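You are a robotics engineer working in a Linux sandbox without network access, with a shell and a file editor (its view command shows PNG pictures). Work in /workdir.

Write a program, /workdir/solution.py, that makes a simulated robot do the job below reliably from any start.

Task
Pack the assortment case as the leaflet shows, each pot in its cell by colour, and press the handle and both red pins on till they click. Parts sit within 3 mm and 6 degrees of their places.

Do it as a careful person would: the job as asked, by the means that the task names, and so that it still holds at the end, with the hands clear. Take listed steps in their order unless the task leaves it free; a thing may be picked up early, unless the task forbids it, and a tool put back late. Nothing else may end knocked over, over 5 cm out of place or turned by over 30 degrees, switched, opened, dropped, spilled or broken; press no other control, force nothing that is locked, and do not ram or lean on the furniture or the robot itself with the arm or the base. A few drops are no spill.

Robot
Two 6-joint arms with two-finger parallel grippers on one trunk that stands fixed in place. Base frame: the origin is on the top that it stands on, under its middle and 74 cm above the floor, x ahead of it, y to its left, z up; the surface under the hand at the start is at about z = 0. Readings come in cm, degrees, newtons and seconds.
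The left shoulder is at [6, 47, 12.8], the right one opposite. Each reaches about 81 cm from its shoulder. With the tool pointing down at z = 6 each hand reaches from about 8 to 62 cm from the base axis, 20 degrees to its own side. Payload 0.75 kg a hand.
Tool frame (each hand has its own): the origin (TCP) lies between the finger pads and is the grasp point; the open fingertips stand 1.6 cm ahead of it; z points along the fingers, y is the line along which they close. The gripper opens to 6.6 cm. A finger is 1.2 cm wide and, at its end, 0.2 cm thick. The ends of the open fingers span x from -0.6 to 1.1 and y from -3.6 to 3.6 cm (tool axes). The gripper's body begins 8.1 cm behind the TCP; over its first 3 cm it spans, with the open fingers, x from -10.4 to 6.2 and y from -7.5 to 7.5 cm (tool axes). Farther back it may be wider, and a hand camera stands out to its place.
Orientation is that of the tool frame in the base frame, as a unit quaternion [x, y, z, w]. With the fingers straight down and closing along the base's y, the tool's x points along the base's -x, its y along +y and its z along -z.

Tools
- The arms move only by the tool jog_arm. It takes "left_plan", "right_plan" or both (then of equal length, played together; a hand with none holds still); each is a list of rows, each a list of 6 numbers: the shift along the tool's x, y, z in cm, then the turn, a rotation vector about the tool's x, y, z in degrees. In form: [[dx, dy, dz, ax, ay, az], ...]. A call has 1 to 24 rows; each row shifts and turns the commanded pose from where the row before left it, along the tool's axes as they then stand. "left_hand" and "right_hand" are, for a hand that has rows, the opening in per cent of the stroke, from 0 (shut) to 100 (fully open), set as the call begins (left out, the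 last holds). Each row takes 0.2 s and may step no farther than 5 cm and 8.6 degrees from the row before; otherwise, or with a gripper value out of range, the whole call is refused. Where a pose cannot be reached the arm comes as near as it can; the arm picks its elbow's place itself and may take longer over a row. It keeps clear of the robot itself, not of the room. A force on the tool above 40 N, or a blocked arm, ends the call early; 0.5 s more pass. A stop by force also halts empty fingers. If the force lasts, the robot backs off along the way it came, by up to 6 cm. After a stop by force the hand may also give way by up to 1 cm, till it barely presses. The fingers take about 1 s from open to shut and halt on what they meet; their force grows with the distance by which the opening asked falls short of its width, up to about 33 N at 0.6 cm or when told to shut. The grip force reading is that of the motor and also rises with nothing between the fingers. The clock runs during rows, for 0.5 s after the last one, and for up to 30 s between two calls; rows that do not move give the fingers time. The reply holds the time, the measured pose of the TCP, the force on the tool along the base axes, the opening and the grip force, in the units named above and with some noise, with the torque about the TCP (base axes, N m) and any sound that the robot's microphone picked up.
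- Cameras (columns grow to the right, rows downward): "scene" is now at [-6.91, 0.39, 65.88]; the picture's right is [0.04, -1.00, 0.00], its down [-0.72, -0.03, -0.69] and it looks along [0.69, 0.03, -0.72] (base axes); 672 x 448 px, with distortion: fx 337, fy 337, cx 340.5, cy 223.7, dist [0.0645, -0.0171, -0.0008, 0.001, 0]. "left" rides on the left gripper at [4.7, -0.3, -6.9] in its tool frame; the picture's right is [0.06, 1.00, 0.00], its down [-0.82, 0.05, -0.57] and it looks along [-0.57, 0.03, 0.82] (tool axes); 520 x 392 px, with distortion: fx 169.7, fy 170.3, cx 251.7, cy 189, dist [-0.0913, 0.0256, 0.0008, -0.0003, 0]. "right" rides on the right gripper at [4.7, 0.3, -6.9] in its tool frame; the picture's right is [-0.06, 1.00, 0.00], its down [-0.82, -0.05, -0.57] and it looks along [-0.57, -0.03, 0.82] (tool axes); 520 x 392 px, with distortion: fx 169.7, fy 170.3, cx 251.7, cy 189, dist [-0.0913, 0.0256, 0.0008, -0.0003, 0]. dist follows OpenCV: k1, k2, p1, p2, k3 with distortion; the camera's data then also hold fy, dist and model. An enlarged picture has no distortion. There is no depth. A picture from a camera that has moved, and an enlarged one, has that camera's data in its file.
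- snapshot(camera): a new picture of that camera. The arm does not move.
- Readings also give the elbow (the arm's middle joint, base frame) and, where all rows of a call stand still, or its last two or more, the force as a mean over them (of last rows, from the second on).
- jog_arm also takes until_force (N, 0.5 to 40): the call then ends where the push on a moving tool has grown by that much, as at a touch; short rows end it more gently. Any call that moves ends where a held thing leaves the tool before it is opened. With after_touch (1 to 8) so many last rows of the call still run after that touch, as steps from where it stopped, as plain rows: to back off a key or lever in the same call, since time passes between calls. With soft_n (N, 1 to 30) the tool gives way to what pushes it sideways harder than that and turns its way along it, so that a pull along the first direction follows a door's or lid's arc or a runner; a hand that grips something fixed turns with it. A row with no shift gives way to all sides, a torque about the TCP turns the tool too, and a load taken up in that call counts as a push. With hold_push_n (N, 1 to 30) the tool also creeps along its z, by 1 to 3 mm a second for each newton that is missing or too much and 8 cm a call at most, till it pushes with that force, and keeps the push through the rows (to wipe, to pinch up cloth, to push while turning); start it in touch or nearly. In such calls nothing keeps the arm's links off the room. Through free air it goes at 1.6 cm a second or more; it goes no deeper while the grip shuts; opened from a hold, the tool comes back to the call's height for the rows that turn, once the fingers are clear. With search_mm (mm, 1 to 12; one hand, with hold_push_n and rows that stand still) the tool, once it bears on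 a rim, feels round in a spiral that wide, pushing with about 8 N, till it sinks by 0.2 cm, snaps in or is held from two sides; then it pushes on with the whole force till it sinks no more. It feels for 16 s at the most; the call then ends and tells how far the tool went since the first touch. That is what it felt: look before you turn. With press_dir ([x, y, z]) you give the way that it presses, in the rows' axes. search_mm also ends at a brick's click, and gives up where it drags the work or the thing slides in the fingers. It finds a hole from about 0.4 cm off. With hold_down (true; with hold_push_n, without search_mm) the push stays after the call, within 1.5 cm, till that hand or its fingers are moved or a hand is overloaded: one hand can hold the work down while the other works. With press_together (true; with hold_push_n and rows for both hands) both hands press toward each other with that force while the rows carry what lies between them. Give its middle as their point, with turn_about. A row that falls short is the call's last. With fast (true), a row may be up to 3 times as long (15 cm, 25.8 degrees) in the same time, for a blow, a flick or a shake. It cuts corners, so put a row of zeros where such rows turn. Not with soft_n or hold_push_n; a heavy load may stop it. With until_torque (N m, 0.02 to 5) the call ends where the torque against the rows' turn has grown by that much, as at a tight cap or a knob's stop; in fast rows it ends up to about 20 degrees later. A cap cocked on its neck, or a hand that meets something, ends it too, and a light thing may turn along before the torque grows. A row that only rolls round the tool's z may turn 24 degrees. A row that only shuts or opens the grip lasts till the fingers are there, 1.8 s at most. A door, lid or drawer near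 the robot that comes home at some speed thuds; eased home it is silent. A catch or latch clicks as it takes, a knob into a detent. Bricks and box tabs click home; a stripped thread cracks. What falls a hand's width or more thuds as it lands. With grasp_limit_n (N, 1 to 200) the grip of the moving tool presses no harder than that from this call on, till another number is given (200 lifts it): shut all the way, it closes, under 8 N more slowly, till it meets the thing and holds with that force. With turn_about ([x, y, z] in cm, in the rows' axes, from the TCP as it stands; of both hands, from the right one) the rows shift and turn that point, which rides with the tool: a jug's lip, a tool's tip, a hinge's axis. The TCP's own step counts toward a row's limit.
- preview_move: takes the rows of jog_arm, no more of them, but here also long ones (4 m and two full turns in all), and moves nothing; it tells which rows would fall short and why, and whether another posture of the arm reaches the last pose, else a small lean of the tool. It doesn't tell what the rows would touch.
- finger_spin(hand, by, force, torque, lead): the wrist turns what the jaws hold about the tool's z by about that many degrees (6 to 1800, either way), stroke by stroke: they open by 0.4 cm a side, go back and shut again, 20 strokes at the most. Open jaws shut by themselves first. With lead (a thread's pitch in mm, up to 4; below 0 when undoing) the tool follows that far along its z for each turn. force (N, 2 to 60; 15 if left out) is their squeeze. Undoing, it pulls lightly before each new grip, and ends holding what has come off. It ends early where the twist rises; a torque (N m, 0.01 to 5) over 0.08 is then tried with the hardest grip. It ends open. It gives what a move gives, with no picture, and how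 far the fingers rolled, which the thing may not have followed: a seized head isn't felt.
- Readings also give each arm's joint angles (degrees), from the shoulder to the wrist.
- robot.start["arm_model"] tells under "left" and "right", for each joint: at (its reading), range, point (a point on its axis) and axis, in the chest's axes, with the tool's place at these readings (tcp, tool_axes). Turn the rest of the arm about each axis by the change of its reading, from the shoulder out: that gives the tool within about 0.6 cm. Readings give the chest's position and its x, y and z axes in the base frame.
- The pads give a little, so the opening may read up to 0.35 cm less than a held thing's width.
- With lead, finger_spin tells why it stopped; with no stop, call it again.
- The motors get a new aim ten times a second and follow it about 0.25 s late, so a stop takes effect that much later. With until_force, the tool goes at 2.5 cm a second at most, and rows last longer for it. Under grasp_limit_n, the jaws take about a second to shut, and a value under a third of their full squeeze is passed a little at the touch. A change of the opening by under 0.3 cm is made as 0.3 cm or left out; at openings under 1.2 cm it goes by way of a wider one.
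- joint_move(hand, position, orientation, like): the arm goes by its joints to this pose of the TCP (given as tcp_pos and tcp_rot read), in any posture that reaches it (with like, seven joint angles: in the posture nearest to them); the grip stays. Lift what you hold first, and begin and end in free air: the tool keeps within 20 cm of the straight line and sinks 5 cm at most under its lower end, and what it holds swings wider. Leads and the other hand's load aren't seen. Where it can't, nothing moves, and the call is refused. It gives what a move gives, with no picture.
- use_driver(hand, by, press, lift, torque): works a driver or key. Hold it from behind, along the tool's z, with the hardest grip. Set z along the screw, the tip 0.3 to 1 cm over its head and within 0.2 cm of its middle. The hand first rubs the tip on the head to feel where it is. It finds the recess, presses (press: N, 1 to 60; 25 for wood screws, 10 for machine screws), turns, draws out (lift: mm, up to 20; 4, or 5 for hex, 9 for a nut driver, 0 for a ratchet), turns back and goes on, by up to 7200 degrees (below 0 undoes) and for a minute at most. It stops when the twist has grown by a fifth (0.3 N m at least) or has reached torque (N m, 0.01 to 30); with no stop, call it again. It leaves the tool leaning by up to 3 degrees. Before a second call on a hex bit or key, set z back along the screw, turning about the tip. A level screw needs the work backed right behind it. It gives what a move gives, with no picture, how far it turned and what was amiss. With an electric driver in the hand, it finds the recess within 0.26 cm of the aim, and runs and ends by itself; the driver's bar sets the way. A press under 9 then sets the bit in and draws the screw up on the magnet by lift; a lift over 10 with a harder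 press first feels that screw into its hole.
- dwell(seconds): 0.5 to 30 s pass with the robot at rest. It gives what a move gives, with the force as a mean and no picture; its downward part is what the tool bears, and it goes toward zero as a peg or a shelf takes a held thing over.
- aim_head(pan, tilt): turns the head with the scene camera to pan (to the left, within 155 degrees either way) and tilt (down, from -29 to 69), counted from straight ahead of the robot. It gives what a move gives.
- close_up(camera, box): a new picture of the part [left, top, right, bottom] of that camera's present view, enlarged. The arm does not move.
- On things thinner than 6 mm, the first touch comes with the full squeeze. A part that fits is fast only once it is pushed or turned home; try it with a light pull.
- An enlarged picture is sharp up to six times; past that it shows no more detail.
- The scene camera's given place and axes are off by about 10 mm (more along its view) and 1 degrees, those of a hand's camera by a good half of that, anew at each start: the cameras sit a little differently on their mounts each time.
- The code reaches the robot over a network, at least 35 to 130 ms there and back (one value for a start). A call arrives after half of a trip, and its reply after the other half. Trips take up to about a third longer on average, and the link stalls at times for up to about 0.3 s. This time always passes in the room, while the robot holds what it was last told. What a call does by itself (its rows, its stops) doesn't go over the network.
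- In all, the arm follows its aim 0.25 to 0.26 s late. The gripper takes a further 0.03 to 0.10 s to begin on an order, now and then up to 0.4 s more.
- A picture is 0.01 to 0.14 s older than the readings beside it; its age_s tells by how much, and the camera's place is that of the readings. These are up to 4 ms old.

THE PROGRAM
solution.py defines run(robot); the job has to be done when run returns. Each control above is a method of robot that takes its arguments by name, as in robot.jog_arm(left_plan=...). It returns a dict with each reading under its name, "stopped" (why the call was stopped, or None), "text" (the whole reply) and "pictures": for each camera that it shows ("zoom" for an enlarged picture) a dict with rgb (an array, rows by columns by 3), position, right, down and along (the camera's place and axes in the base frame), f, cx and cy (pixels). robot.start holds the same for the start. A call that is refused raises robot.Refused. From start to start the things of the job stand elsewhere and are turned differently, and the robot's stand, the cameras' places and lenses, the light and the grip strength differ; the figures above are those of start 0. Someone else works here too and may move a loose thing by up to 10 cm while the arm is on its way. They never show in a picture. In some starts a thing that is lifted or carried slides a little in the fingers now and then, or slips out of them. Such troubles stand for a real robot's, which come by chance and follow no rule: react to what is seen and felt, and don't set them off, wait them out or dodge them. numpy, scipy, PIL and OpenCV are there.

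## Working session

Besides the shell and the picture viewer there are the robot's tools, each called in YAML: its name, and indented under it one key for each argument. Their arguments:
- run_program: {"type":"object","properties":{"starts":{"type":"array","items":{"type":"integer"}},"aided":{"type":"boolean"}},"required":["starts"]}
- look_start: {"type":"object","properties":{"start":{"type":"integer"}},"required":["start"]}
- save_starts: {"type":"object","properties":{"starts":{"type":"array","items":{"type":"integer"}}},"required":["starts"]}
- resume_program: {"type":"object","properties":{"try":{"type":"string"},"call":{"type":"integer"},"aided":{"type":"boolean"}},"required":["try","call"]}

Start 0 reads:
t: 0.0
left_tcp_pos: [32.46, 13.9, 22.04]
left_tcp_rot: [0.002, 1.0, 0.009, -0.007]
left_force: [-0.2, 0.3, -0.5]
left_moment: [0.02, 0.01, 0.0]
left_grip_width: 6.6
left_gripper_force: 0.0
left_joint angles: [51.4, 13.7, 0.0, 73.5, 0.0, 94.1, 51.1]
left_elbow: [13.99, 36.9, 40.5]
right_tcp_pos: [30.87, -17.17, 26.91]
right_tcp_rot: [-0.004, 1.0, -0.008, -0.008]
right_force: [0.4, 0.5, -0.2]
right_moment: [0.01, -0.01, -0.04]
right_grip_width: 6.6
right_gripper_force: 0.0
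right_joint angles: [50.1, 7.3, 0.0, 73.0, 0.1, 101.1, 49.7]
right_elbow: [12.21, -39.6, 41.8]
chest position: [0.02, -0.01, 12.8]
chest axes: [[1.0, 0.0004, 0.0], [-0.0004, 1.0, 0.0], [0.0, 0.0, 1.0]]
head pan, tilt: [2.5, 46.0]
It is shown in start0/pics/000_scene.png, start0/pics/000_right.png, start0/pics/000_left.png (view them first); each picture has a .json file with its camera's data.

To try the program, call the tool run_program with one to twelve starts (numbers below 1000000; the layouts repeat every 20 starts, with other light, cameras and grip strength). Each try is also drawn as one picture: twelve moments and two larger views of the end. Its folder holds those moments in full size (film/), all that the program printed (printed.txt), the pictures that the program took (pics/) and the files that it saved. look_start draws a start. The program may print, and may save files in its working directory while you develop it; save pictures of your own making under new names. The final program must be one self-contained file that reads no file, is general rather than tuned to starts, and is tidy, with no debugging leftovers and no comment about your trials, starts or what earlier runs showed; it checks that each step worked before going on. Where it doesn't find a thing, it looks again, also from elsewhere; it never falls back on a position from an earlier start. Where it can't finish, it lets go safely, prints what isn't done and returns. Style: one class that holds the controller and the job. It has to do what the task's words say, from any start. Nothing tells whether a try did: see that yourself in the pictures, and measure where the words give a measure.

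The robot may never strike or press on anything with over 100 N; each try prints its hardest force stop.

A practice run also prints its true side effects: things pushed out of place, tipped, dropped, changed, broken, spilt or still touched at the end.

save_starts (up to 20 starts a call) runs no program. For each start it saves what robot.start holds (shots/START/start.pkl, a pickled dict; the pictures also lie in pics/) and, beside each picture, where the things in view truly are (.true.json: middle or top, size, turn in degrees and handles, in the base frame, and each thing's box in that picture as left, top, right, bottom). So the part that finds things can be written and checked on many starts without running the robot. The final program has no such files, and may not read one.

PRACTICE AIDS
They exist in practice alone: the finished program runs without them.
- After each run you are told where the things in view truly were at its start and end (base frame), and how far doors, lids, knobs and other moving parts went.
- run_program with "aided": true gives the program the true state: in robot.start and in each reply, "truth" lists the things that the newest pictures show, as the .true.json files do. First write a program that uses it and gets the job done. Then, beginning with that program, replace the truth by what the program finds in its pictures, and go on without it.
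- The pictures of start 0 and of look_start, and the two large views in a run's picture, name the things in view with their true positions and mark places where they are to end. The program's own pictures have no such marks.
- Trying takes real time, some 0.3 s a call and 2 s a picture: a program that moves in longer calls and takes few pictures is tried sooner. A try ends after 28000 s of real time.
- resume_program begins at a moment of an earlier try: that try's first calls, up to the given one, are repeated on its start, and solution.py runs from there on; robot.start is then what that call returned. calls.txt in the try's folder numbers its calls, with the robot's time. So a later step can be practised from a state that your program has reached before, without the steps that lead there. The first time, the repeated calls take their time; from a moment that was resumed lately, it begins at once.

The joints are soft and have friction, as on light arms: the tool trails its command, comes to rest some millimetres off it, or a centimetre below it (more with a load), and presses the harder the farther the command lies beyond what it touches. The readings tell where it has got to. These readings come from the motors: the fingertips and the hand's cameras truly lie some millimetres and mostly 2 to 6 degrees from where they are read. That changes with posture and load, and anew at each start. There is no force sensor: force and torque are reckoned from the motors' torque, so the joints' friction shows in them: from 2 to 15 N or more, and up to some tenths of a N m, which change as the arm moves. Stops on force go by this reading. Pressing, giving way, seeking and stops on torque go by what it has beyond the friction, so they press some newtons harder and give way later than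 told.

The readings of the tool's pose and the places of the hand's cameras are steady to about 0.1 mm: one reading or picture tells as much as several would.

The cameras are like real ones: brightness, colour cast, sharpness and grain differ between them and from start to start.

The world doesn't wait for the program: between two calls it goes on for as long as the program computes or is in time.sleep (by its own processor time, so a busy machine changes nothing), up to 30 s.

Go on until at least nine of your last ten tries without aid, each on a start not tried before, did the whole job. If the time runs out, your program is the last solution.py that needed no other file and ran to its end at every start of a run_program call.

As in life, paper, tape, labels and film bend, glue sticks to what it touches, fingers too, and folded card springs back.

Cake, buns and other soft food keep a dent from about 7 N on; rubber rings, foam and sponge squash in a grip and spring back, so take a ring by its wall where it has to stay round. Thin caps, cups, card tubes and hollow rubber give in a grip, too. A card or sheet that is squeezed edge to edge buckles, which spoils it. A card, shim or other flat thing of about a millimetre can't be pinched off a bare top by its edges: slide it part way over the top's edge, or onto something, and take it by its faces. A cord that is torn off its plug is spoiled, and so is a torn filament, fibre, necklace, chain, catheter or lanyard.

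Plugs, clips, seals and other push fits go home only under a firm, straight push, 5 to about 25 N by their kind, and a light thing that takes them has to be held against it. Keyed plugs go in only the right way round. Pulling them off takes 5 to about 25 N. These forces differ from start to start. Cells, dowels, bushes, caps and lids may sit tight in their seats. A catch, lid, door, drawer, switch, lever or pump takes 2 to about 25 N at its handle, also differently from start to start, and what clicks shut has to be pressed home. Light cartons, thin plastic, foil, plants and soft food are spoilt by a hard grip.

```bash
cd /workdir; ls -la . start0 start0/pics; cat start0/pics/*.json; nproc; free -g
```

```text
.:
total 16
drwxr-xr-x  4 agent agent 4096 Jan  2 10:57 .
drwxr-xr-x 22 root  root  4096 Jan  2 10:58 ..
drwxr-xr-x  2 agent agent 4096 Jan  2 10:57 pics
drwxr-xr-x  3 agent agent 4096 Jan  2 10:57 start0

start0:
total 12
drwxr-xr-x 3 agent agent 4096 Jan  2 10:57 .
drwxr-xr-x 4 agent agent 4096 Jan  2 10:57 ..
drwxr-xr-x 2 agent agent 4096 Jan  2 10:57 pics

start0/pics:
total 1040
drwxr-xr-x 2 agent agent   4096 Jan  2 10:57 .
drwxr-xr-x 3 agent agent   4096 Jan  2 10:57 ..
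-rw-r--r-- 1 agent agent    274 Jan  1  1970 000_left.json
-rw-r--r-- 1 agent agent 318127 Jan  1  1970 000_left.png
-rw-r--r-- 1 agent agent    275 Jan  1  1970 000_right.json
-rw-r--r-- 1 agent agent 287982 Jan  1  1970 000_right.png
-rw-r--r-- 1 agent agent    271 Jan  1  1970 000_scene.json
-rw-r--r-- 1 agent agent 432708 Jan  1  1970 000_scene.png
{"position": [27.81, 13.49, 28.92], "right": [-0.0548, 0.9984, 0.0172], "down": [0.8247, 0.0355, 0.5643], "along": [0.5628, 0.0452, -0.8254], "f": 169.7, "cx": 251.7, "cy": 189.0, "fy": 170.3, "dist": [-0.0913, 0.0256, 0.0008, -0.0003, 0], "model": "radial", "age_s": 0.025}{"position": [26.27, -16.76, 33.87], "right": [0.053, 0.9984, -0.0184], "down": [0.8258, -0.0335, 0.5629], "along": [0.5614, -0.045, -0.8263], "f": 169.7, "cx": 251.7, "cy": 189.0, "fy": 170.3, "dist": [-0.0913, 0.0256, 0.0008, -0.0003, 0], "model": "radial", "age_s": 0.041}{"position": [-6.91, 0.39, 65.88], "right": [0.0435, -0.9991, 0.0], "down": [-0.7186, -0.0313, -0.6948], "along": [0.6941, 0.0302, -0.7192], "f": 337.0, "cx": 340.5, "cy": 223.7, "fy": 337.0, "dist": [0.0645, -0.0171, -0.0008, 0.001, 0], "model": "radial", "age_s": 0.03}2
               total        used        free      shared  buff/cache   available
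Mem:               3           0           3           0           0           3
Swap:              0           0           0
```

View /workdir/start0/pics/000_scene.png

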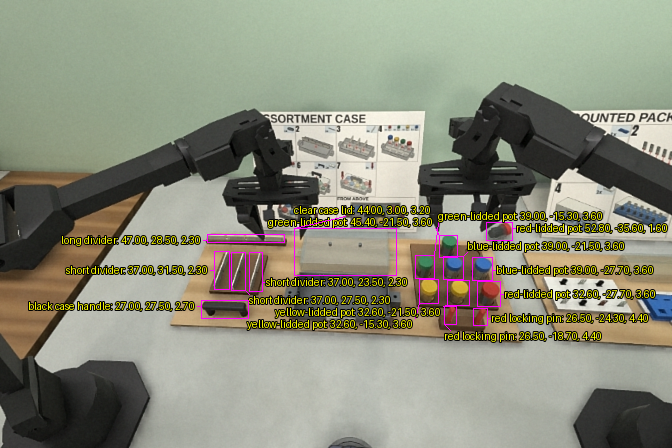

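View /workdir/start0/pics/000_left.png

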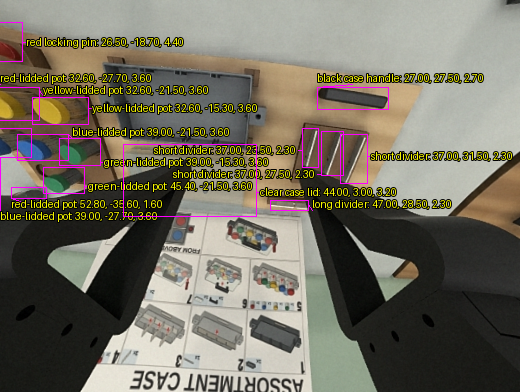

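View /workdir/start0/pics/000_right.png

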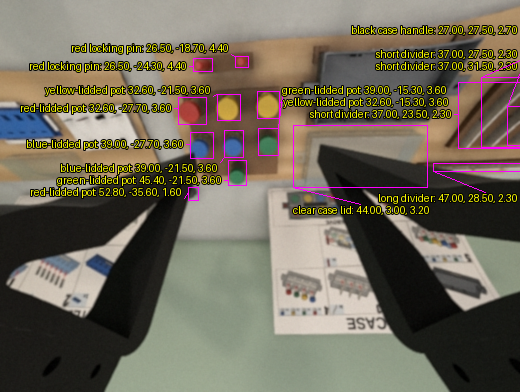

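save_starts:
  starts: [0,1,2,3,4,5,6,7,8,9,10,11,12,13,14,15,16,17,18,19]

```text
shots/0: start.pkl, pics/000_scene.true.json, pics/000_right.true.json, pics/000_left.true.json
shots/1: start.pkl, pics/000_scene.true.json, pics/000_right.true.json, pics/000_left.true.json
shots/2: start.pkl, pics/000_scene.true.json, pics/000_right.true.json, pics/000_left.true.json
shots/3: start.pkl, pics/000_scene.true.json, pics/000_right.true.json, pics/000_left.true.json
shots/4: start.pkl, pics/000_scene.true.json, pics/000_right.true.json, pics/000_left.true.json
shots/5: start.pkl, pics/000_scene.true.json, pics/000_right.true.json, pics/000_left.true.json
shots/6: start.pkl, pics/000_scene.true.json, pics/000_right.true.json, pics/000_left.true.json
shots/7: start.pkl, pics/000_scene.true.json, pics/000_right.true.json, pics/000_left.true.json
shots/8: start.pkl, pics/000_scene.true.json, pics/000_right.true.json, pics/000_left.true.json
shots/9: start.pkl, pics/000_scene.true.json, pics/000_right.true.json, pics/000_left.true.json
shots/10: start.pkl, pics/000_scene.true.json, pics/000_right.true.json, pics/000_left.true.json
shots/11: start.pkl, pics/000_scene.true.json, pics/000_right.true.json, pics/000_left.true.json
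shots/12: start.pkl, pics/000_scene.true.json, pics/000_right.true.json, pics/000_left.true.json
shots/13: start.pkl, pics/000_scene.true.json, pics/000_right.true.json, pics/000_left.true.json
shots/14: start.pkl, pics/000_scene.true.json, pics/000_right.true.json, pics/000_left.true.json
shots/15: start.pkl, pics/000_scene.true.json, pics/000_right.true.json, pics/000_left.true.json
shots/16: start.pkl, pics/000_scene.true.json, pics/000_right.true.json, pics/000_left.true.json
shots/17: start.pkl, pics/000_scene.true.json, pics/000_right.true.json, pics/000_left.true.json
shots/18: start.pkl, pics/000_scene.true.json, pics/000_right.true.json, pics/000_left.true.json
shots/19: start.pkl, pics/000_scene.true.json, pics/000_right.true.json, pics/000_left.true.json
```

```bash
cd /workdir; ls -R shots | head -40; cat shots/0/pics/*scene.true.json; python3 -V; pip list 2>/dev/null
```

```text
shots:
0
1
10
11
12
13
14
15
16
17
18
19
2
3
4
5
6
7
8
9

shots/0:
pics
start.pkl

shots/0/pics:
000_left.json
000_left.png
000_left.true.json
000_right.json
000_right.png
000_right.true.json
000_scene.json
000_scene.png
000_scene.true.json

shots/1:
pics
start.pkl
{"time_s": 0.0, "things": [{"name": "long divider", "centre": [47.0, 28.5, 2.3], "size": [19.5, 0.3, 2.4], "yaw": -90.0, "tilt": 0, "foot_top_z": [1.1, 3.5], "box": [207, 234, 284, 242]}, {"name": "short divider", "centre": [37.0, 31.5, 2.3], "size": [9.7, 0.3, 2.4], "yaw": 0.0, "tilt": 0, "foot_top_z": [1.1, 3.5], "box": [214, 251, 229, 289]}, {"name": "short divider", "centre": [37.0, 27.5, 2.3], "size": [9.7, 0.3, 2.4], "yaw": 0.0, "tilt": 0, "foot_top_z": [1.1, 3.5], "box": [231, 252, 245, 290]}, {"name": "short divider", "centre": [37.0, 23.5, 2.3], "size": [9.7, 0.3, 2.4], "yaw": 0.0, "tilt": 0, "foot_top_z": [1.1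, 3.5], "box": [249, 252, 262, 291]}, {"name": "blue-lidded pot", "centre": [39.0, -21.5, 3.6], "size": [3.3, 3.3, 5.0], "yaw": -90.0, "tilt": 0, "foot_top_z": [1.1, 6.1], "box": [443, 256, 463, 279]}, {"name": "yellow-lidded pot", "centre": [32.6, -15.3, 3.6], "size": [3.3, 3.3, 5.0], "yaw": -90.0, "tilt": 0, "foot_top_z": [1.1, 6.1], "box": [419, 279, 438, 303]}, {"name": "green-lidded pot", "centre": [45.4, -21.5, 3.6], "size": [3.3, 3.3, 5.0], "yaw": -90.0, "tilt": 0, "foot_top_z": [1.1, 6.1], "box": [439, 235, 457, 257]}, {"name": "red-lidded pot", "centre": [32.6, -27.7, 3.6], "size": [3.3, 3.3, 5.0], "yaw": -90.0, "tilt": 0, "foot_top_z": [1.1, 6.1], "box": [477, 281, 500, 306]}, {"name": "red-lidded pot", "centre": [52.8, -35.6, 1.6], "size": [3.3, 3.3, 5.0], "yaw": -156.0, "tilt": 88, "foot_top_z": [-0.4, 3.7], "box": [486, 222, 512, 240]}, {"name": "blue-lidded pot", "centre": [39.0, -27.7, 3.6], "size": [3.3, 3.3, 5.0], "yaw": -90.0, "tilt": 0, "foot_top_z": [1.1, 6.1], "box": [472, 257, 492, 280]}, {"name": "yellow-lidded pot", "centre": [32.6, -21.5, 3.6], "size": [3.3, 3.3, 5.0], "yaw": -90.0, "tilt": 0, "foot_top_z": [1.1, 6.1], "box": [447, 280, 469, 304]}, {"name": "green-lidded pot", "centre": [39.0, -15.3, 3.6], "size": [3.3, 3.3, 5.0], "yaw": -90.0, "tilt": 0, "foot_top_z": [1.1, 6.1], "box": [415, 255, 434, 278]}, {"name": "clear case lid", "centre": [44.0, 3.0, 3.2], "size": [25.0, 11.1, 4.5], "yaw": -90.0, "tilt": 0, "foot_top_z": [0.9, 5.4], "box": [294, 228, 396, 275]}, {"name": "black case handle", "centre": [27.0, 27.5, 2.7], "size": [9.0, 1.6, 3.6], "yaw": -90.0, "tilt": 0, "foot_top_z": [0.9, 4.5], "box": [201, 300, 248, 318]}, {"name": "red locking pin", "centre": [26.5, -18.7, 4.4], "size": [1.5, 1.5, 6.4], "yaw": -90.0, "tilt": 0, "foot_top_z":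 [1.2, 7.6], "box": [444, 306, 456, 324]}, {"name": "red locking pin", "centre": [26.5, -24.3, 4.4], "size": [1.5, 1.5, 6.4], "yaw": -90.0, "tilt": 0, "foot_top_z": [1.2, 7.6], "box": [473, 308, 487, 325]}]}Python 3.13.15
```

```bash
cd /workdir; python3 -c "
import numpy, scipy, cv2, PIL
print(numpy.__version__, scipy.__version__, cv2.__version__, PIL.__version__)
import pickle
s=pickle.load(open('shots/0/start.pkl','rb'))
for k,v in s.items():
    if k=='pictures':
        for c,p in v.items(): print(c,{a:(b.shape if hasattr(b,'shape') else b) for a,b in p.items()})
    else: print(k,':',v)
"
python3 - <<'E'
import json
for i in range(20):
    t=json.load(open(f'/workdir/shots/{i}/pics/000_scene.true.json'))
    print('---',i)
    for th in t['things']:
        print('  ',th['name'][:14].ljust(14),th['centre'],th['size'],th['yaw'],th['tilt'], {k:v for k,v in th.items() if k not in('name','centre','size','yaw','tilt','box','foot_top_z')} or '')
    if i>3:break
E
python3 -c "import matplotlib" ; which gcc g++ cc; python3 -c "import numba"; python3 -c "import mujoco"
```

```text
2.3.5 1.16.1 4.12.0 12.3.0
stopped : None
text : t: 0.0
left_tcp_pos: [32.46, 13.9, 22.04]
left_tcp_rot: [0.002, 1.0, 0.009, -0.007]
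left_force: [-0.2, 0.3, -0.5]
left_moment: [0.02, 0.01, 0.0]
left_grip_width: 6.6
left_gripper_force: 0.0
left_joint angles: [51.4, 13.7, 0.0, 73.5, 0.0, 94.1, 51.1]
left_elbow: [13.99, 36.9, 40.5]
right_tcp_pos: [30.87, -17.17, 26.91]
right_tcp_rot: [-0.004, 1.0, -0.008, -0.008]
right_force: [0.4, 0.5, -0.2]
right_moment: [0.01, -0.01, -0.04]
right_grip_width: 6.6
right_gripper_force: 0.0
right_joint angles: [50.1, 7.3, 0.0, 73.0, 0.1, 101.1, 49.7]
right_elbow: [12.21, -39.6, 41.8]
chest position: [0.02, -0.01, 12.8]
chest axes: [[1.0, 0.0004, 0.0], [-0.0004, 1.0, 0.0], [0.0, 0.0, 1.0]]
head pan, tilt: [2.5, 46.0]
t : 0.0
left_tcp_pos : [32.46, 13.9, 22.04]
left_tcp_rot : [0.002, 1.0, 0.009, -0.007]
left_force : [-0.2, 0.3, -0.5]
left_moment : [0.02, 0.01, 0.0]
left_grip_width : 6.6
left_gripper_force : 0.0
left_joint angles : [51.4, 13.7, 0.0, 73.5, 0.0, 94.1, 51.1]
left_elbow : [13.99, 36.9, 40.5]
right_tcp_pos : [30.87, -17.17, 26.91]
right_tcp_rot : [-0.004, 1.0, -0.008, -0.008]
right_force : [0.4, 0.5, -0.2]
right_moment : [0.01, -0.01, -0.04]
right_grip_width : 6.6
right_gripper_force : 0.0
right_joint angles : [50.1, 7.3, 0.0, 73.0, 0.1, 101.1, 49.7]
right_elbow : [12.21, -39.6, 41.8]
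chest position : [0.02, -0.01, 12.8]
chest axes : [[1.0, 0.0004, 0.0], [-0.0004, 1.0, 0.0], [0.0, 0.0, 1.0]]
head pan, tilt : [2.5, 46.0]
scene {'position': (3,), 'right': (3,), 'down': (3,), 'along': (3,), 'f': 337.0, 'cx': 340.5, 'cy': 223.7, 'fy': 337.0, 'dist': (5,), 'model': 'radial', 'age_s': 0.03, 'rgb': (448, 672, 3)}
right {'position': (3,), 'right': (3,), 'down': (3,), 'along': (3,), 'f': 169.7, 'cx': 251.7, 'cy': 189.0, 'fy': 170.3, 'dist': (5,), 'model': 'radial', 'age_s': 0.041, 'rgb': (392, 520, 3)}
left {'position': (3,), 'right': (3,), 'down': (3,), 'along': (3,), 'f': 169.7, 'cx': 251.7, 'cy': 189.0, 'fy': 170.3, 'dist': (5,), 'model': 'radial', 'age_s': 0.025, 'rgb': (392, 520, 3)}
arm_model : {'left': {'at': [51.39, 13.7, 0.0, 73.52, 0.04, 94.11, 51.11], 'range': [[-175.0, 175.0], [-104.0, 70.0], [0.0, 0.0], [2.0, 178.0], [-175.0, 175.0], [-105.0, 126.0], [-175.0, 175.0]], 'point': [[6.0, 47.0, -4.8], [6.0, 47.0, 0.0], [6.0, 47.0, 0.0], [14.04, 36.93, 27.74], [26.51, 21.32, 28.71], [32.74, 13.51, 29.2], [32.59, 13.7, 18.72]], 'axis': [[0.0, 0.0, -1.0], [0.7814, 0.624, 0.0], [0.0, 0.0, 0.0], [0.7814, 0.624, 0.0], [-0.6232, 0.7805, -0.0485], [0.7815, 0.624, -0.0007], [0.0149, -0.0176, 0.9997]], 'slides': [False, False, False, False, False, False, False], 'tcp': [32.45, 13.86, 9.23], 'tool_axes': [[-0.9999, 0.0041, 0.0142], [0.0044, 0.9998, 0.0176], [-0.0141, 0.0176, -0.9997]]}, 'right': {'at': [50.11, 7.26, 0.0, 73.02, 0.13, 101.07, 49.66], 'range': [[-175.0, 175.0], [-104.0, 70.0], [0.0, 0.0], [2.0, 178.0], [-175.0, 175.0], [-105.0, 126.0], [-175.0, 175.0]], 'point': [[6.0, -47.0, -4.8], [6.0, -47.0, 0.0], [6.0, -47.0, 0.0], [12.22, -39.56, 29.01], [24.86, -24.43, 32.39], [31.18, -16.87, 34.08], [31.01, -17.04, 23.61]], 'axis': [[0.0, 0.0, 1.0], [-0.7673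, 0.6413, 0.0], [0.0, 0.0, 0.0], [-0.7673, 0.6413, 0.0], [0.6321, 0.7563, 0.1689], [-0.7675, 0.641, 0.0022], [-0.0167, -0.0166, -0.9997]], 'slides': [False, False, False, False, False, False, False], 'tcp': [30.86, -17.2, 14.11], 'tool_axes': [[-0.9998, -0.0073, 0.016], [-0.0076, 0.9998, -0.0164], [-0.0159, -0.0166, -0.9997]]}}
--- 0
   long divider   [47.0, 28.5, 2.3] [19.5, 0.3, 2.4] -90.0 0 
   short divider  [37.0, 31.5, 2.3] [9.7, 0.3, 2.4] 0.0 0 
   short divider  [37.0, 27.5, 2.3] [9.7, 0.3, 2.4] 0.0 0 
   short divider  [37.0, 23.5, 2.3] [9.7, 0.3, 2.4] 0.0 0 
   blue-lidded po [39.0, -21.5, 3.6] [3.3, 3.3, 5.0] -90.0 0 
   yellow-lidded  [32.6, -15.3, 3.6] [3.3, 3.3, 5.0] -90.0 0 
   green-lidded p [45.4, -21.5, 3.6] [3.3, 3.3, 5.0] -90.0 0 
   red-lidded pot [32.6, -27.7, 3.6] [3.3, 3.3, 5.0] -90.0 0 
   red-lidded pot [52.8, -35.6, 1.6] [3.3, 3.3, 5.0] -156.0 88 
   blue-lidded po [39.0, -27.7, 3.6] [3.3, 3.3, 5.0] -90.0 0 
   yellow-lidded  [32.6, -21.5, 3.6] [3.3, 3.3, 5.0] -90.0 0 
   green-lidded p [39.0, -15.3, 3.6] [3.3, 3.3, 5.0] -90.0 0 
   clear case lid [44.0, 3.0, 3.2] [25.0, 11.1, 4.5] -90.0 0 
   black case han [27.0, 27.5, 2.7] [9.0, 1.6, 3.6] -90.0 0 
   red locking pi [26.5, -18.7, 4.4] [1.5, 1.5, 6.4] -90.0 0 
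   red locking pi [26.5, -24.3, 4.4] [1.5, 1.5, 6.4] -90.0 0 
--- 1
   long divider   [47.0, 28.5, 2.3] [19.5, 0.3, 2.4] -90.0 0 
   short divider  [37.0, 31.5, 2.3] [9.7, 0.3, 2.4] 0.0 0 
   short divider  [37.0, 27.5, 2.3] [9.7, 0.3, 2.4] 0.0 0 
   short divider  [37.0, 23.5, 2.3] [9.7, 0.3, 2.4] 0.0 0 
   blue-lidded po [39.0, -21.5, 3.6] [3.3, 3.3, 5.0] -90.0 0 
   yellow-lidded  [32.6, -15.3, 3.6] [3.3, 3.3, 5.0] -90.0 0 
   green-lidded p [45.4, -21.5, 3.6] [3.3, 3.3, 5.0] -90.0 0 
   red-lidded pot [32.6, -27.7, 3.6] [3.3, 3.3, 5.0] -90.0 0 
   red-lidded pot [54.0, -31.7, 1.6] [3.3, 3.3, 5.0] 79.0 88 
   blue-lidded po [39.0, -27.7, 3.6] [3.3, 3.3, 5.0] -90.0 0 
   yellow-lidded  [32.6, -21.5, 3.6] [3.3, 3.3, 5.0] -90.0 0 
   green-lidded p [39.0, -15.3, 3.6] [3.3, 3.3, 5.0] -90.0 0 
   clear case lid [44.0, 3.0, 3.2] [25.0, 11.1, 4.5] -90.0 0 
   black case han [26.6, 35.5, 1.7] [9.0, 1.6, 3.6] 142.0 90 
   red locking pi [26.5, -18.7, 4.4] [1.5, 1.5, 6.4] -90.0 0 
   red locking pi [26.5, -24.3, 4.4] [1.5, 1.5, 6.4] -90.0 0 
--- 2
   long divider   [42.0, 28.5, 2.3] [19.5, 0.3, 2.4] -90.0 0 
   short divider  [32.0, 31.5, 2.3] [9.7, 0.3, 2.4] 0.0 0 
   short divider  [32.0, 27.5, 2.3] [9.7, 0.3, 2.4] 0.0 0 
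   short divider  [32.0, 23.5, 2.3] [9.7, 0.3, 2.4] 0.0 0 
   blue-lidded po [34.0, -21.5, 3.6] [3.3, 3.3, 5.0] -90.0 0 
   yellow-lidded  [27.6, -15.3, 3.6] [3.3, 3.3, 5.0] -90.0 0 
   green-lidded p [40.4, -21.5, 3.6] [3.3, 3.3, 5.0] -90.0 0 
   red-lidded pot [27.5, -37.2, 2.0] [3.3, 3.3, 5.0] -156.0 78 
   red-lidded pot [41.0, -36.7, 1.6] [3.3, 3.3, 5.0] -3.0 88 
   blue-lidded po [34.0, -27.7, 3.6] [3.3, 3.3, 5.0] -90.0 0 
   yellow-lidded  [27.6, -21.5, 3.6] [3.3, 3.3, 5.0] -90.0 0 
   green-lidded p [34.0, -15.3, 3.6] [3.3, 3.3, 5.0] -90.0 0 
   clear case lid [39.0, 3.0, 3.2] [25.0, 11.1, 4.5] -90.0 0 
   black case han [16.9, 32.0, 1.8] [9.0, 1.6, 3.6] -93.0 180 
   red locking pi [21.5, -18.7, 4.4] [1.5, 1.5, 6.4] -90.0 0 
   red locking pi [21.5, -24.3, 4.4] [1.5, 1.5, 6.4] -90.0 0 
--- 3
   long divider   [47.0, 28.5, 2.3] [19.5, 0.3, 2.4] -90.0 0 
   short divider  [37.0, 31.5, 2.3] [9.7, 0.3, 2.4] 0.0 0 
   short divider  [37.0, 27.5, 2.3] [9.7, 0.3, 2.4] 0.0 0 
   short divider  [37.0, 23.5, 2.3] [9.7, 0.3, 2.4] 0.0 0 
   blue-lidded po [39.0, -21.5, 3.6] [3.3, 3.3, 5.0] -90.0 0 
   yellow-lidded  [32.6, -15.3, 3.6] [3.3, 3.3, 5.0] -90.0 0 
   green-lidded p [45.4, -21.5, 3.6] [3.3, 3.3, 5.0] -90.0 0 
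   red-lidded pot [29.1, -32.8, 3.4] [3.3, 3.3, 5.0] 160.0 0 
   red-lidded pot [44.9, -32.4, 3.4] [3.3, 3.3, 5.0] 98.0 0 
   blue-lidded po [38.4, -32.9, 3.4] [3.3, 3.3, 5.0] 92.0 0 
   yellow-lidded  [32.6, -21.5, 3.6] [3.3, 3.3, 5.0] -90.0 0 
   green-lidded p [39.0, -15.3, 3.6] [3.3, 3.3, 5.0] -90.0 0 
   clear case lid [44.0, 3.0, 3.2] [25.0, 11.1, 4.5] -90.0 0 
   black case han [22.3, 21.7, 1.4] [9.0, 1.6, 3.6] 127.0 82 
   red locking pi [26.5, -18.7, 4.4] [1.5, 1.5, 6.4] -90.0 0 
   red locking pi [26.5, -24.3, 4.4] [1.5, 1.5, 6.4] -90.0 0 
--- 4
   long divider   [42.0, 23.5, 2.3] [19.5, 0.3, 2.4] -90.0 0 
   short divider  [32.0, 26.5, 2.3] [9.7, 0.3, 2.4] 0.0 0 
   short divider  [32.0, 22.5, 2.3] [9.7, 0.3, 2.4] 0.0 0 
   short divider  [32.0, 18.5, 2.3] [9.7, 0.3, 2.4] 0.0 0 
   blue-lidded po [34.0, -26.5, 3.6] [3.3, 3.3, 5.0] -90.0 0 
   yellow-lidded  [27.6, -20.3, 3.6] [3.3, 3.3, 5.0] -90.0 0 
   green-lidded p [40.4, -26.5, 3.6] [3.3, 3.3, 5.0] -90.0 0 
   red-lidded pot [27.6, -32.7, 3.6] [3.3, 3.3, 5.0] -90.0 0 
   red-lidded pot [40.3, -36.9, 3.4] [3.3, 3.3, 5.0] -138.0 0 
   blue-lidded po [34.0, -32.7, 3.6] [3.3, 3.3, 5.0] -90.0 0 
   yellow-lidded  [27.6, -26.5, 3.6] [3.3, 3.3, 5.0] -90.0 0 
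   green-lidded p [34.0, -20.3, 3.6] [3.3, 3.3, 5.0] -90.0 0 
   clear case lid [39.0, -2.0, 3.2] [25.0, 11.1, 4.5] -90.0 0 
   black case han [21.5, 30.2, 1.7] [9.0, 1.6, 3.6] -166.0 90 
   red locking pi [21.5, -23.7, 4.4] [1.5, 1.5, 6.4] -90.0 0 
   red locking pi [21.5, -29.3, 4.4] [1.5, 1.5, 6.4] -90.0 0 Traceback (most recent call last):
  File "<string>", line 1, in <module>
    import matplotlib
ModuleNotFoundError: No module named 'matplotlib'
which: no gcc in (/usr/local/sbin:/usr/local/bin:/usr/sbin:/usr/bin:/sbin:/bin)
which: no g++ in (/usr/local/sbin:/usr/local/bin:/usr/sbin:/usr/bin:/sbin:/bin)
which: no cc in (/usr/local/sbin:/usr/local/bin:/usr/sbin:/usr/bin:/sbin:/bin)
Traceback (most recent call last):
  File "<string>", line 1, in <module>
    import numba
ModuleNotFoundError: No module named 'numba'
```

```bash
cd /workdir; python3 - <<'E'
from PIL import Image
for k in range(2):
    W=Image.new('RGB',(672*3,448*3))
    for j in range(9):
        i=k*9+j
        W.paste(Image.open(f'shots/{i}/pics/000_scene.png'),((j%3)*672,(j//3)*448))
    W.save(f'/tmp/m{k}.png')
E
```

```text
(no output)
```

View /tmp/m0.png

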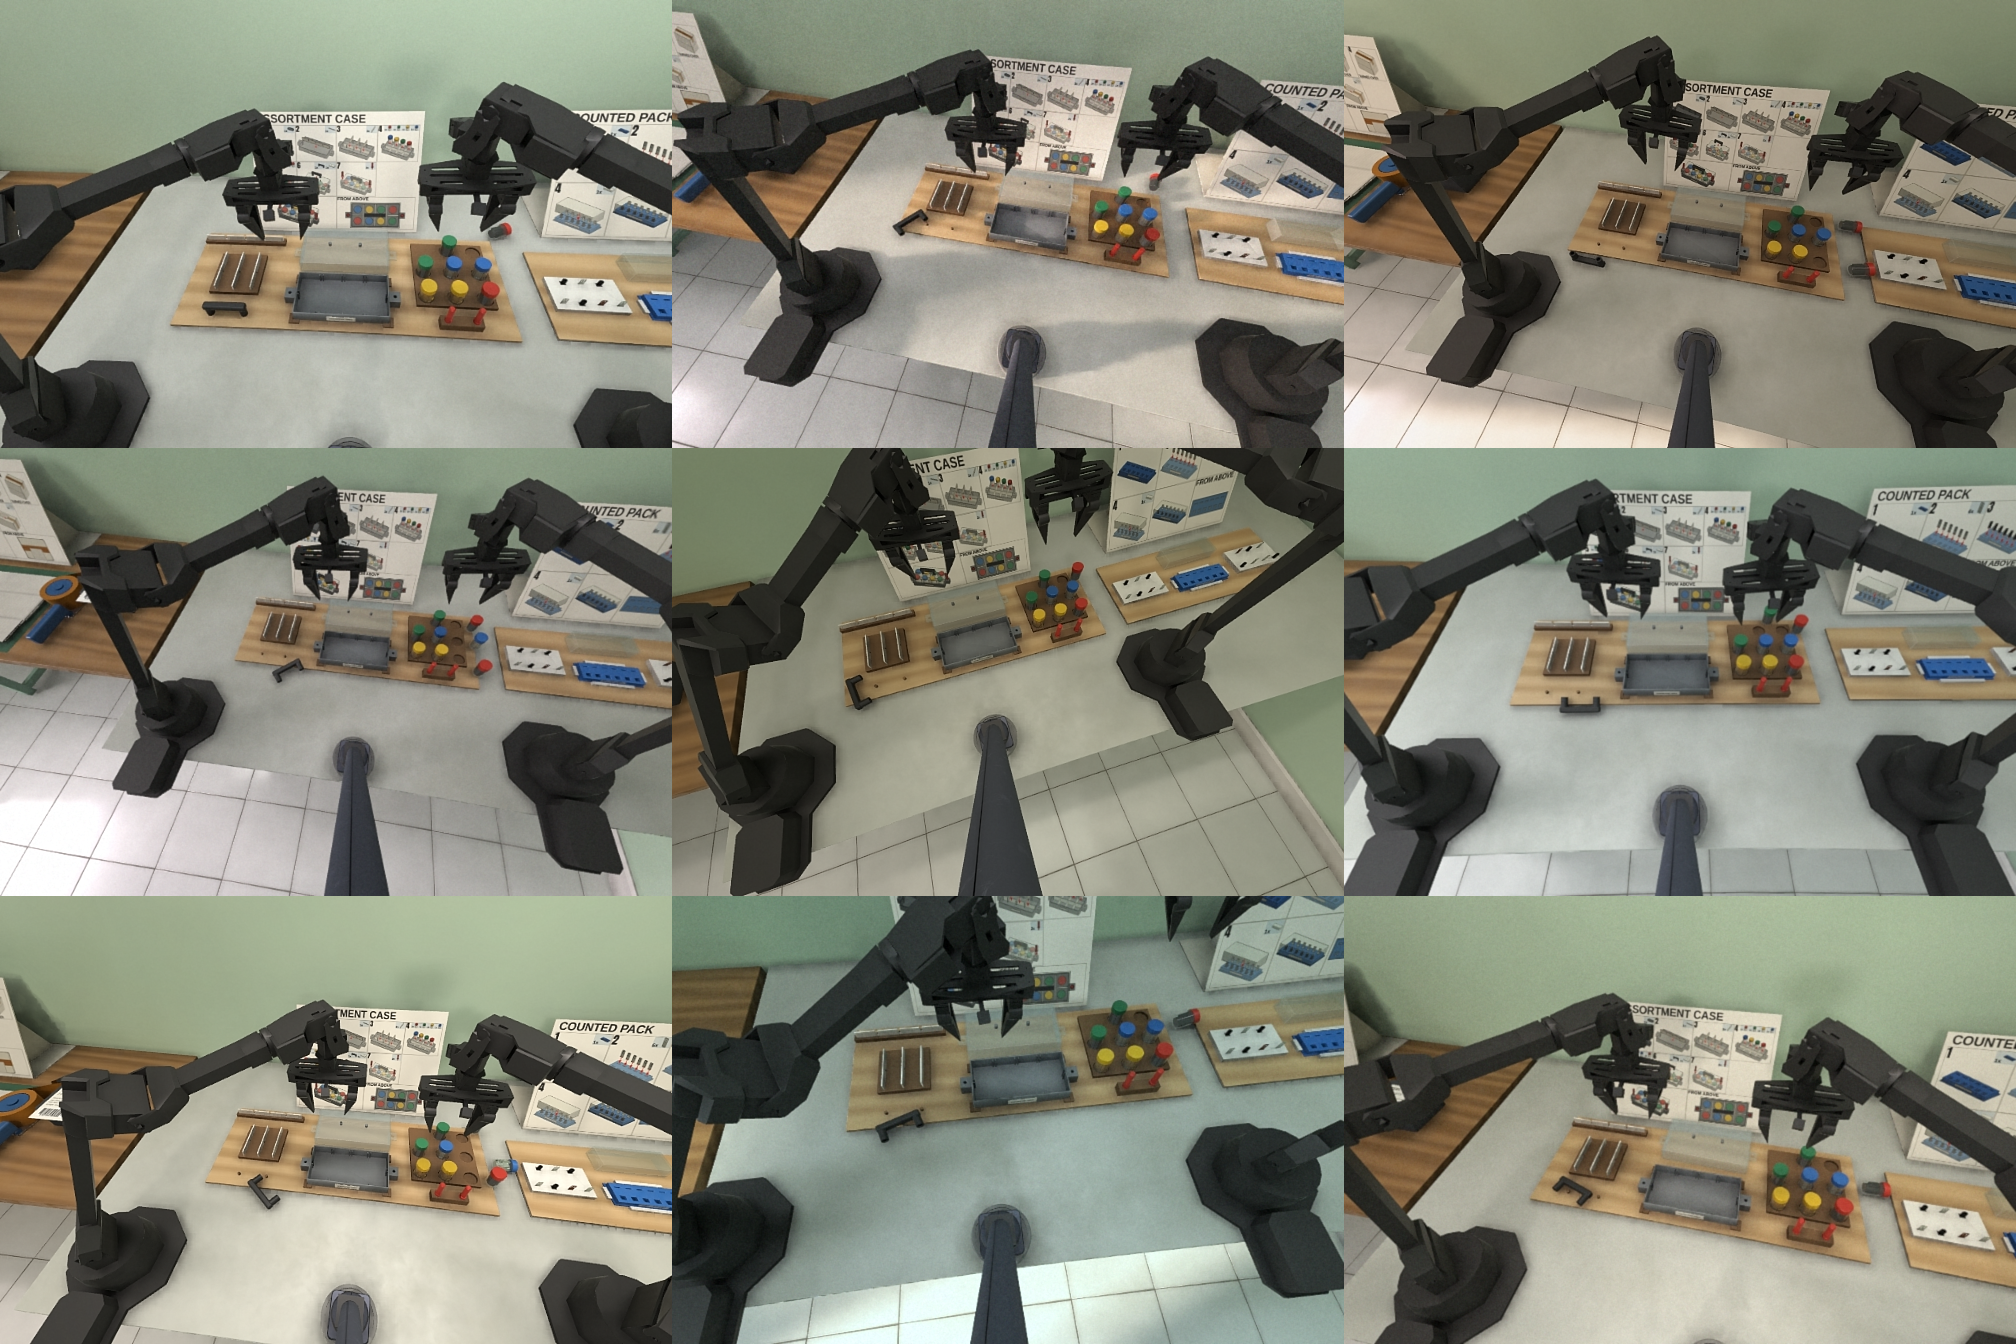

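View /tmp/m1.png

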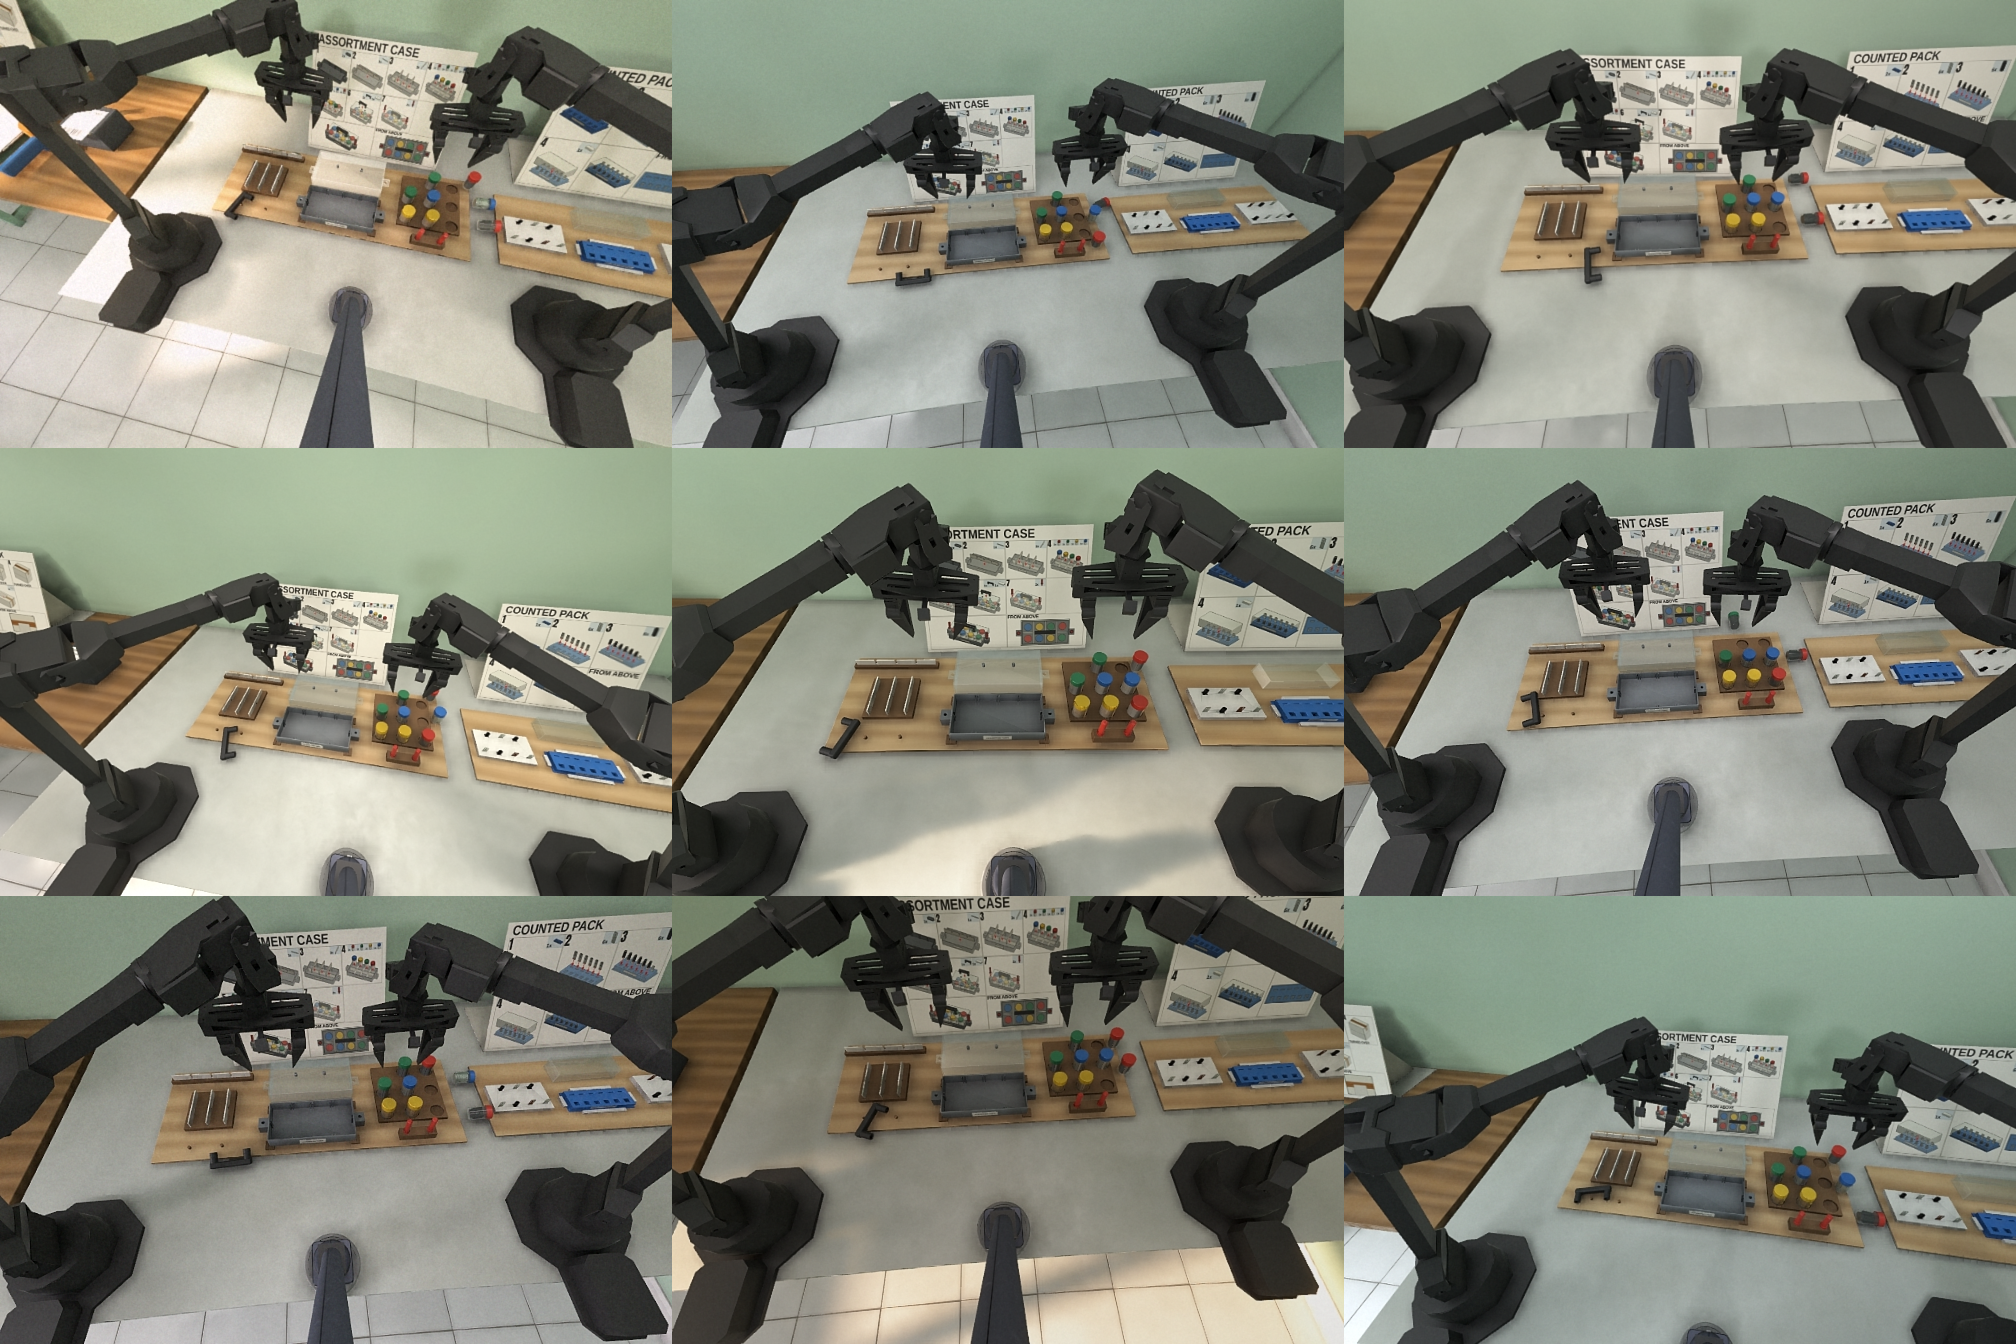

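```bash
cd /workdir; python3 - <<'E'
import json,pickle,numpy as np
for i in range(20):
    th={}
    ts=json.load(open(f'/workdir/shots/{i}/pics/000_scene.true.json'))['things']
    s=pickle.load(open(f'shots/{i}/start.pkl','rb'))
    lid=[t for t in ts if 'lid' in t['name'] and 'pot' not in t['name']][0]
    o=np.array(lid['centre'])-[44,3,3.2]
    p=s['pictures']['scene']
    print('---',i,len(ts),'off',o.round(1),lid['yaw'],'cam',p['position'],p['f'],s['head pan, tilt'],'f',s['pictures']['left']['f'],s['pictures']['right']['f'])
    for t in ts:
        c=np.array(t['centre'])-o
        if t['tilt']!=0 or t['yaw'] not in(0,-90): print('     ',t['name'],c.round(1),t['yaw'],t['tilt'],t['foot_top_z'])
E
```

```text
--- 0 16 off [0. 0. 0.] -90.0 cam [-6.91  0.39 65.88] 337.0 [2.5, 46.0] f 169.7 169.7
      red-lidded pot [ 52.8 -35.6   1.6] -156.0 88 [-0.4, 3.7]
--- 1 16 off [0. 0. 0.] -90.0 cam [-8.46  1.33 64.07] 270.0 [10.0, 58.3] f 169.7 169.7
      red-lidded pot [ 54.  -31.7   1.6] 79.0 88 [-0.8, 4.0]
      black case handle [26.6 35.5  1.7] 142.0 90 [0.9, 2.5]
--- 2 16 off [-5.  0.  0.] -90.0 cam [-8.3   1.49 64.27] 259.9 [11.0, 56.8] f 169.7 169.7
      red-lidded pot [ 32.5 -37.2   2. ] -156.0 78 [-0.8, 4.7]
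      red-lidded pot [ 46.  -36.7   1.6] -3.0 88 [-0.4, 3.6]
      black case handle [21.9 32.   1.8] -93.0 180 [0.0, 3.6]
--- 3 16 off [0. 0. 0.] -90.0 cam [-8.94  0.95 63.59] 243.4 [7.6, 62.1] f 169.7 169.7
      red-lidded pot [ 29.1 -32.8   3.4] 160.0 0 [0.9, 5.9]
      red-lidded pot [ 44.9 -32.4   3.4] 98.0 0 [0.9, 5.9]
      blue-lidded pot [ 38.4 -32.9   3.4] 92.0 0 [0.9, 5.9]
      black case handle [22.3 21.7  1.4] 127.0 82 [-0.1, 2.9]
--- 4 16 off [-5. -5.  0.] -90.0 cam [-9.77 -1.81 63.06] 245.4 [-16.1, 66.4] f 169.7 169.7
      red-lidded pot [ 45.3 -31.9   3.4] -138.0 0 [0.9, 5.9]
      black case handle [26.5 35.2  1.7] -166.0 90 [0.9, 2.5]
--- 5 16 off [0. 0. 0.] -90.0 cam [-8.140e+00 -5.000e-02  6.428e+01] 304.0 [-0.3, 56.7] f 169.7 169.7
      green-lidded pot [ 49.3 -24.4   3.4] -22.0 0 [0.9, 5.9]
      black case handle [23.5 22.7  1.5] -90.0 118 [0.0, 3.1]
--- 6 16 off [0. 0. 0.] -90.0 cam [-7.28  1.13 65.41] 281.4 [7.3, 49.0] f 169.7 169.7
      red-lidded pot [ 32.5 -32.9   3.4] -12.0 0 [0.9, 5.9]
      red-lidded pot [ 49.2 -31.7   3.4] -134.0 0 [0.9, 5.9]
      blue-lidded pot [ 37.7 -37.    1.6] 2.0 88 [-0.4, 3.6]
      black case handle [22.9 23.3  1.4] -129.0 90 [0.0, 2.8]
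--- 7 16 off [  0. -10.   0.] -90.0 cam [-9.11 -0.72 63.41] 331.9 [-5.9, 63.5] f 169.7 169.7
      red-lidded pot [ 43.1 -37.4   2. ] 3.0 78 [-0.4, 4.4]
      black case handle [23.5 28.1  1.7] 110.0 90 [0.9, 2.5]
--- 8 16 off [1.4 4.  0. ] 88.0 cam [-7.21  1.9  65.72] 330.7 [12.2, 47.0] f 169.7 169.7
      red-lidded pot [ 39.6 -35.5   1.6] -178.0 88 [-0.4, 3.6]
      clear case lid [44.   3.   3.2] 88.0 0 [0.9, 5.4]
      black case handle [25.8 31.1  1.7] 71.0 90 [0.9, 2.5]
--- 9 16 off [-5.  5.  0.] -90.0 cam [-9.03  1.41 63.56] 245.4 [11.4, 62.2] f 169.7 169.7
      red-lidded pot [ 35.  -37.3   2. ] 134.0 78 [-0.4, 4.4]
      red-lidded pot [ 48.1 -32.5   3.4] -88.0 0 [0.9, 5.9]
      blue-lidded pot [ 42.3 -36.5   1.6] 175.0 88 [-0.4, 3.6]
      black case handle [26.3 31.3  1.7] 164.0 90 [0.9, 2.5]
--- 10 16 off [0. 0. 0.] -90.0 cam [-7.68 -0.96 64.88] 247.1 [-6.6, 52.5] f 169.7 169.7
      red-lidded pot [ 28.8 -30.    3.4] -43.0 0 [0.9, 5.9]
      red-lidded pot [ 43.7 -36.4   1.6] -158.0 88 [-0.7, 3.9]
      blue-lidded pot [ 38.5 -31.9   3.4] 30.0 0 [0.9, 5.9]
      black case handle [23.5 21.9  1.6] -88.0 119 [0.0, 3.2]
--- 11 16 off [0. 0. 0.] -90.0 cam [-8.01 -0.53 64.46] 295.8 [-3.8, 55.5] f 169.7 169.7
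      red-lidded pot [ 34.9 -36.6   1.6] -7.0 88 [-0.4, 3.6]
      red-lidded pot [ 49.  -36.7   1.6] -1.0 88 [-0.8, 3.9]
      black case handle [24.1 18.2  1.7] -172.0 90 [0.9, 2.5]
--- 12 16 off [ 0. 10.  0.] -90.0 cam [-6.96  1.36 65.95] 244.2 [8.6, 45.5] f 169.7 169.7
      red-lidded pot [ 49.  -30.8   3.4] -102.0 0 [0.9, 5.9]
      blue-lidded pot [ 40.9 -31.9   3.4] -148.0 0 [0.9, 5.9]
      black case handle [23.7 25.6  1.7] -161.0 93 [0.0, 3.3]
--- 13 16 off [0. 0. 0.] -90.0 cam [-7.4  -0.07 65.17] 327.9 [-0.5, 50.6] f 169.7 169.7
      red-lidded pot [ 46.  -31.5   3.4] -33.0 0 [0.9, 5.9]
      black case handle [26.9 36.   1.7] -17.0 90 [0.9, 2.5]
--- 14 16 off [-5.  0.  0.] -90.0 cam [-8.24 -0.55 64.2 ] 271.5 [-4.0, 57.3] f 169.7 169.7
      green-lidded pot [ 54.6 -20.6   1.6] 88.0 88 [-0.4, 3.6]
      red-lidded pot [ 40.8 -35.6   1.6] 1.0 88 [-0.8, 3.9]
      black case handle [28.7 34.1  1.7] 17.0 90 [0.9, 2.5]
--- 15 16 off [0. 0. 0.] -90.0 cam [-8.11 -0.54 64.34] 306.6 [-3.9, 56.4] f 169.7 169.7
      red-lidded pot [ 30.9 -37.5   2. ] -14.0 77 [-0.8, 4.8]
      blue-lidded pot [ 42.6 -37.    1.6] -179.0 88 [-0.8, 3.9]
      black case handle [23.3 21.4  1.6] -86.0 119 [0.0, 3.1]
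--- 16 16 off [0. 0. 0.] -90.0 cam [-8.86 -0.68 63.63] 293.4 [-5.4, 61.7] f 169.7 169.7
      red-lidded pot [ 37.2 -32.9   3.4] 158.0 0 [0.9, 5.9]
      red-lidded pot [ 45.8 -32.    3.4] 164.0 0 [0.9, 5.9]
      black case handle [26.  29.   1.7] 160.0 90 [0.9, 2.5]
--- 17 16 off [0. 0. 0.] -90.0 cam [-6.94  1.25 65.94] 281.3 [7.9, 45.6] f 169.7 169.7
      red-lidded pot [ 30.9 -35.8   1.6] 178.0 88 [-0.4, 3.6]
      red-lidded pot [ 47.3 -31.8   3.4] -24.0 0 [0.9, 5.9]
      blue-lidded pot [ 38.4 -31.6   3.4] -173.0 0 [0.9, 5.9]
      black case handle [28.  30.9  1.7] 103.0 90 [0.9, 2.5]
--- 18 16 off [0. 0. 0.] -90.0 cam [-7.21  1.62 65.64] 246.7 [10.5, 47.5] f 169.7 169.7
      red-lidded pot [ 30.5 -36.6   1.6] -170.0 88 [-0.8, 3.9]
      red-lidded pot [ 46.2 -37.5   2. ] -129.0 78 [-0.4, 4.5]
      blue-lidded pot [ 39.  -37.1   1.6] 176.0 88 [-0.4, 3.7]
      black case handle [22.3 28.4  1.3] 90.0 74 [0.0, 2.5]
--- 19 16 off [0. 0. 0.] -90.0 cam [-7.15  1.53 65.7 ] 310.8 [9.8, 47.1] f 169.7 169.7
      red-lidded pot [ 47.2 -31.6   3.4] 146.0 0 [0.9, 5.9]
      blue-lidded pot [ 38.4 -31.8   3.4] -101.0 0 [0.9, 5.9]
      black case handle [24.5 18.8  1.7] 178.0 90 [0.9, 2.5]
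```

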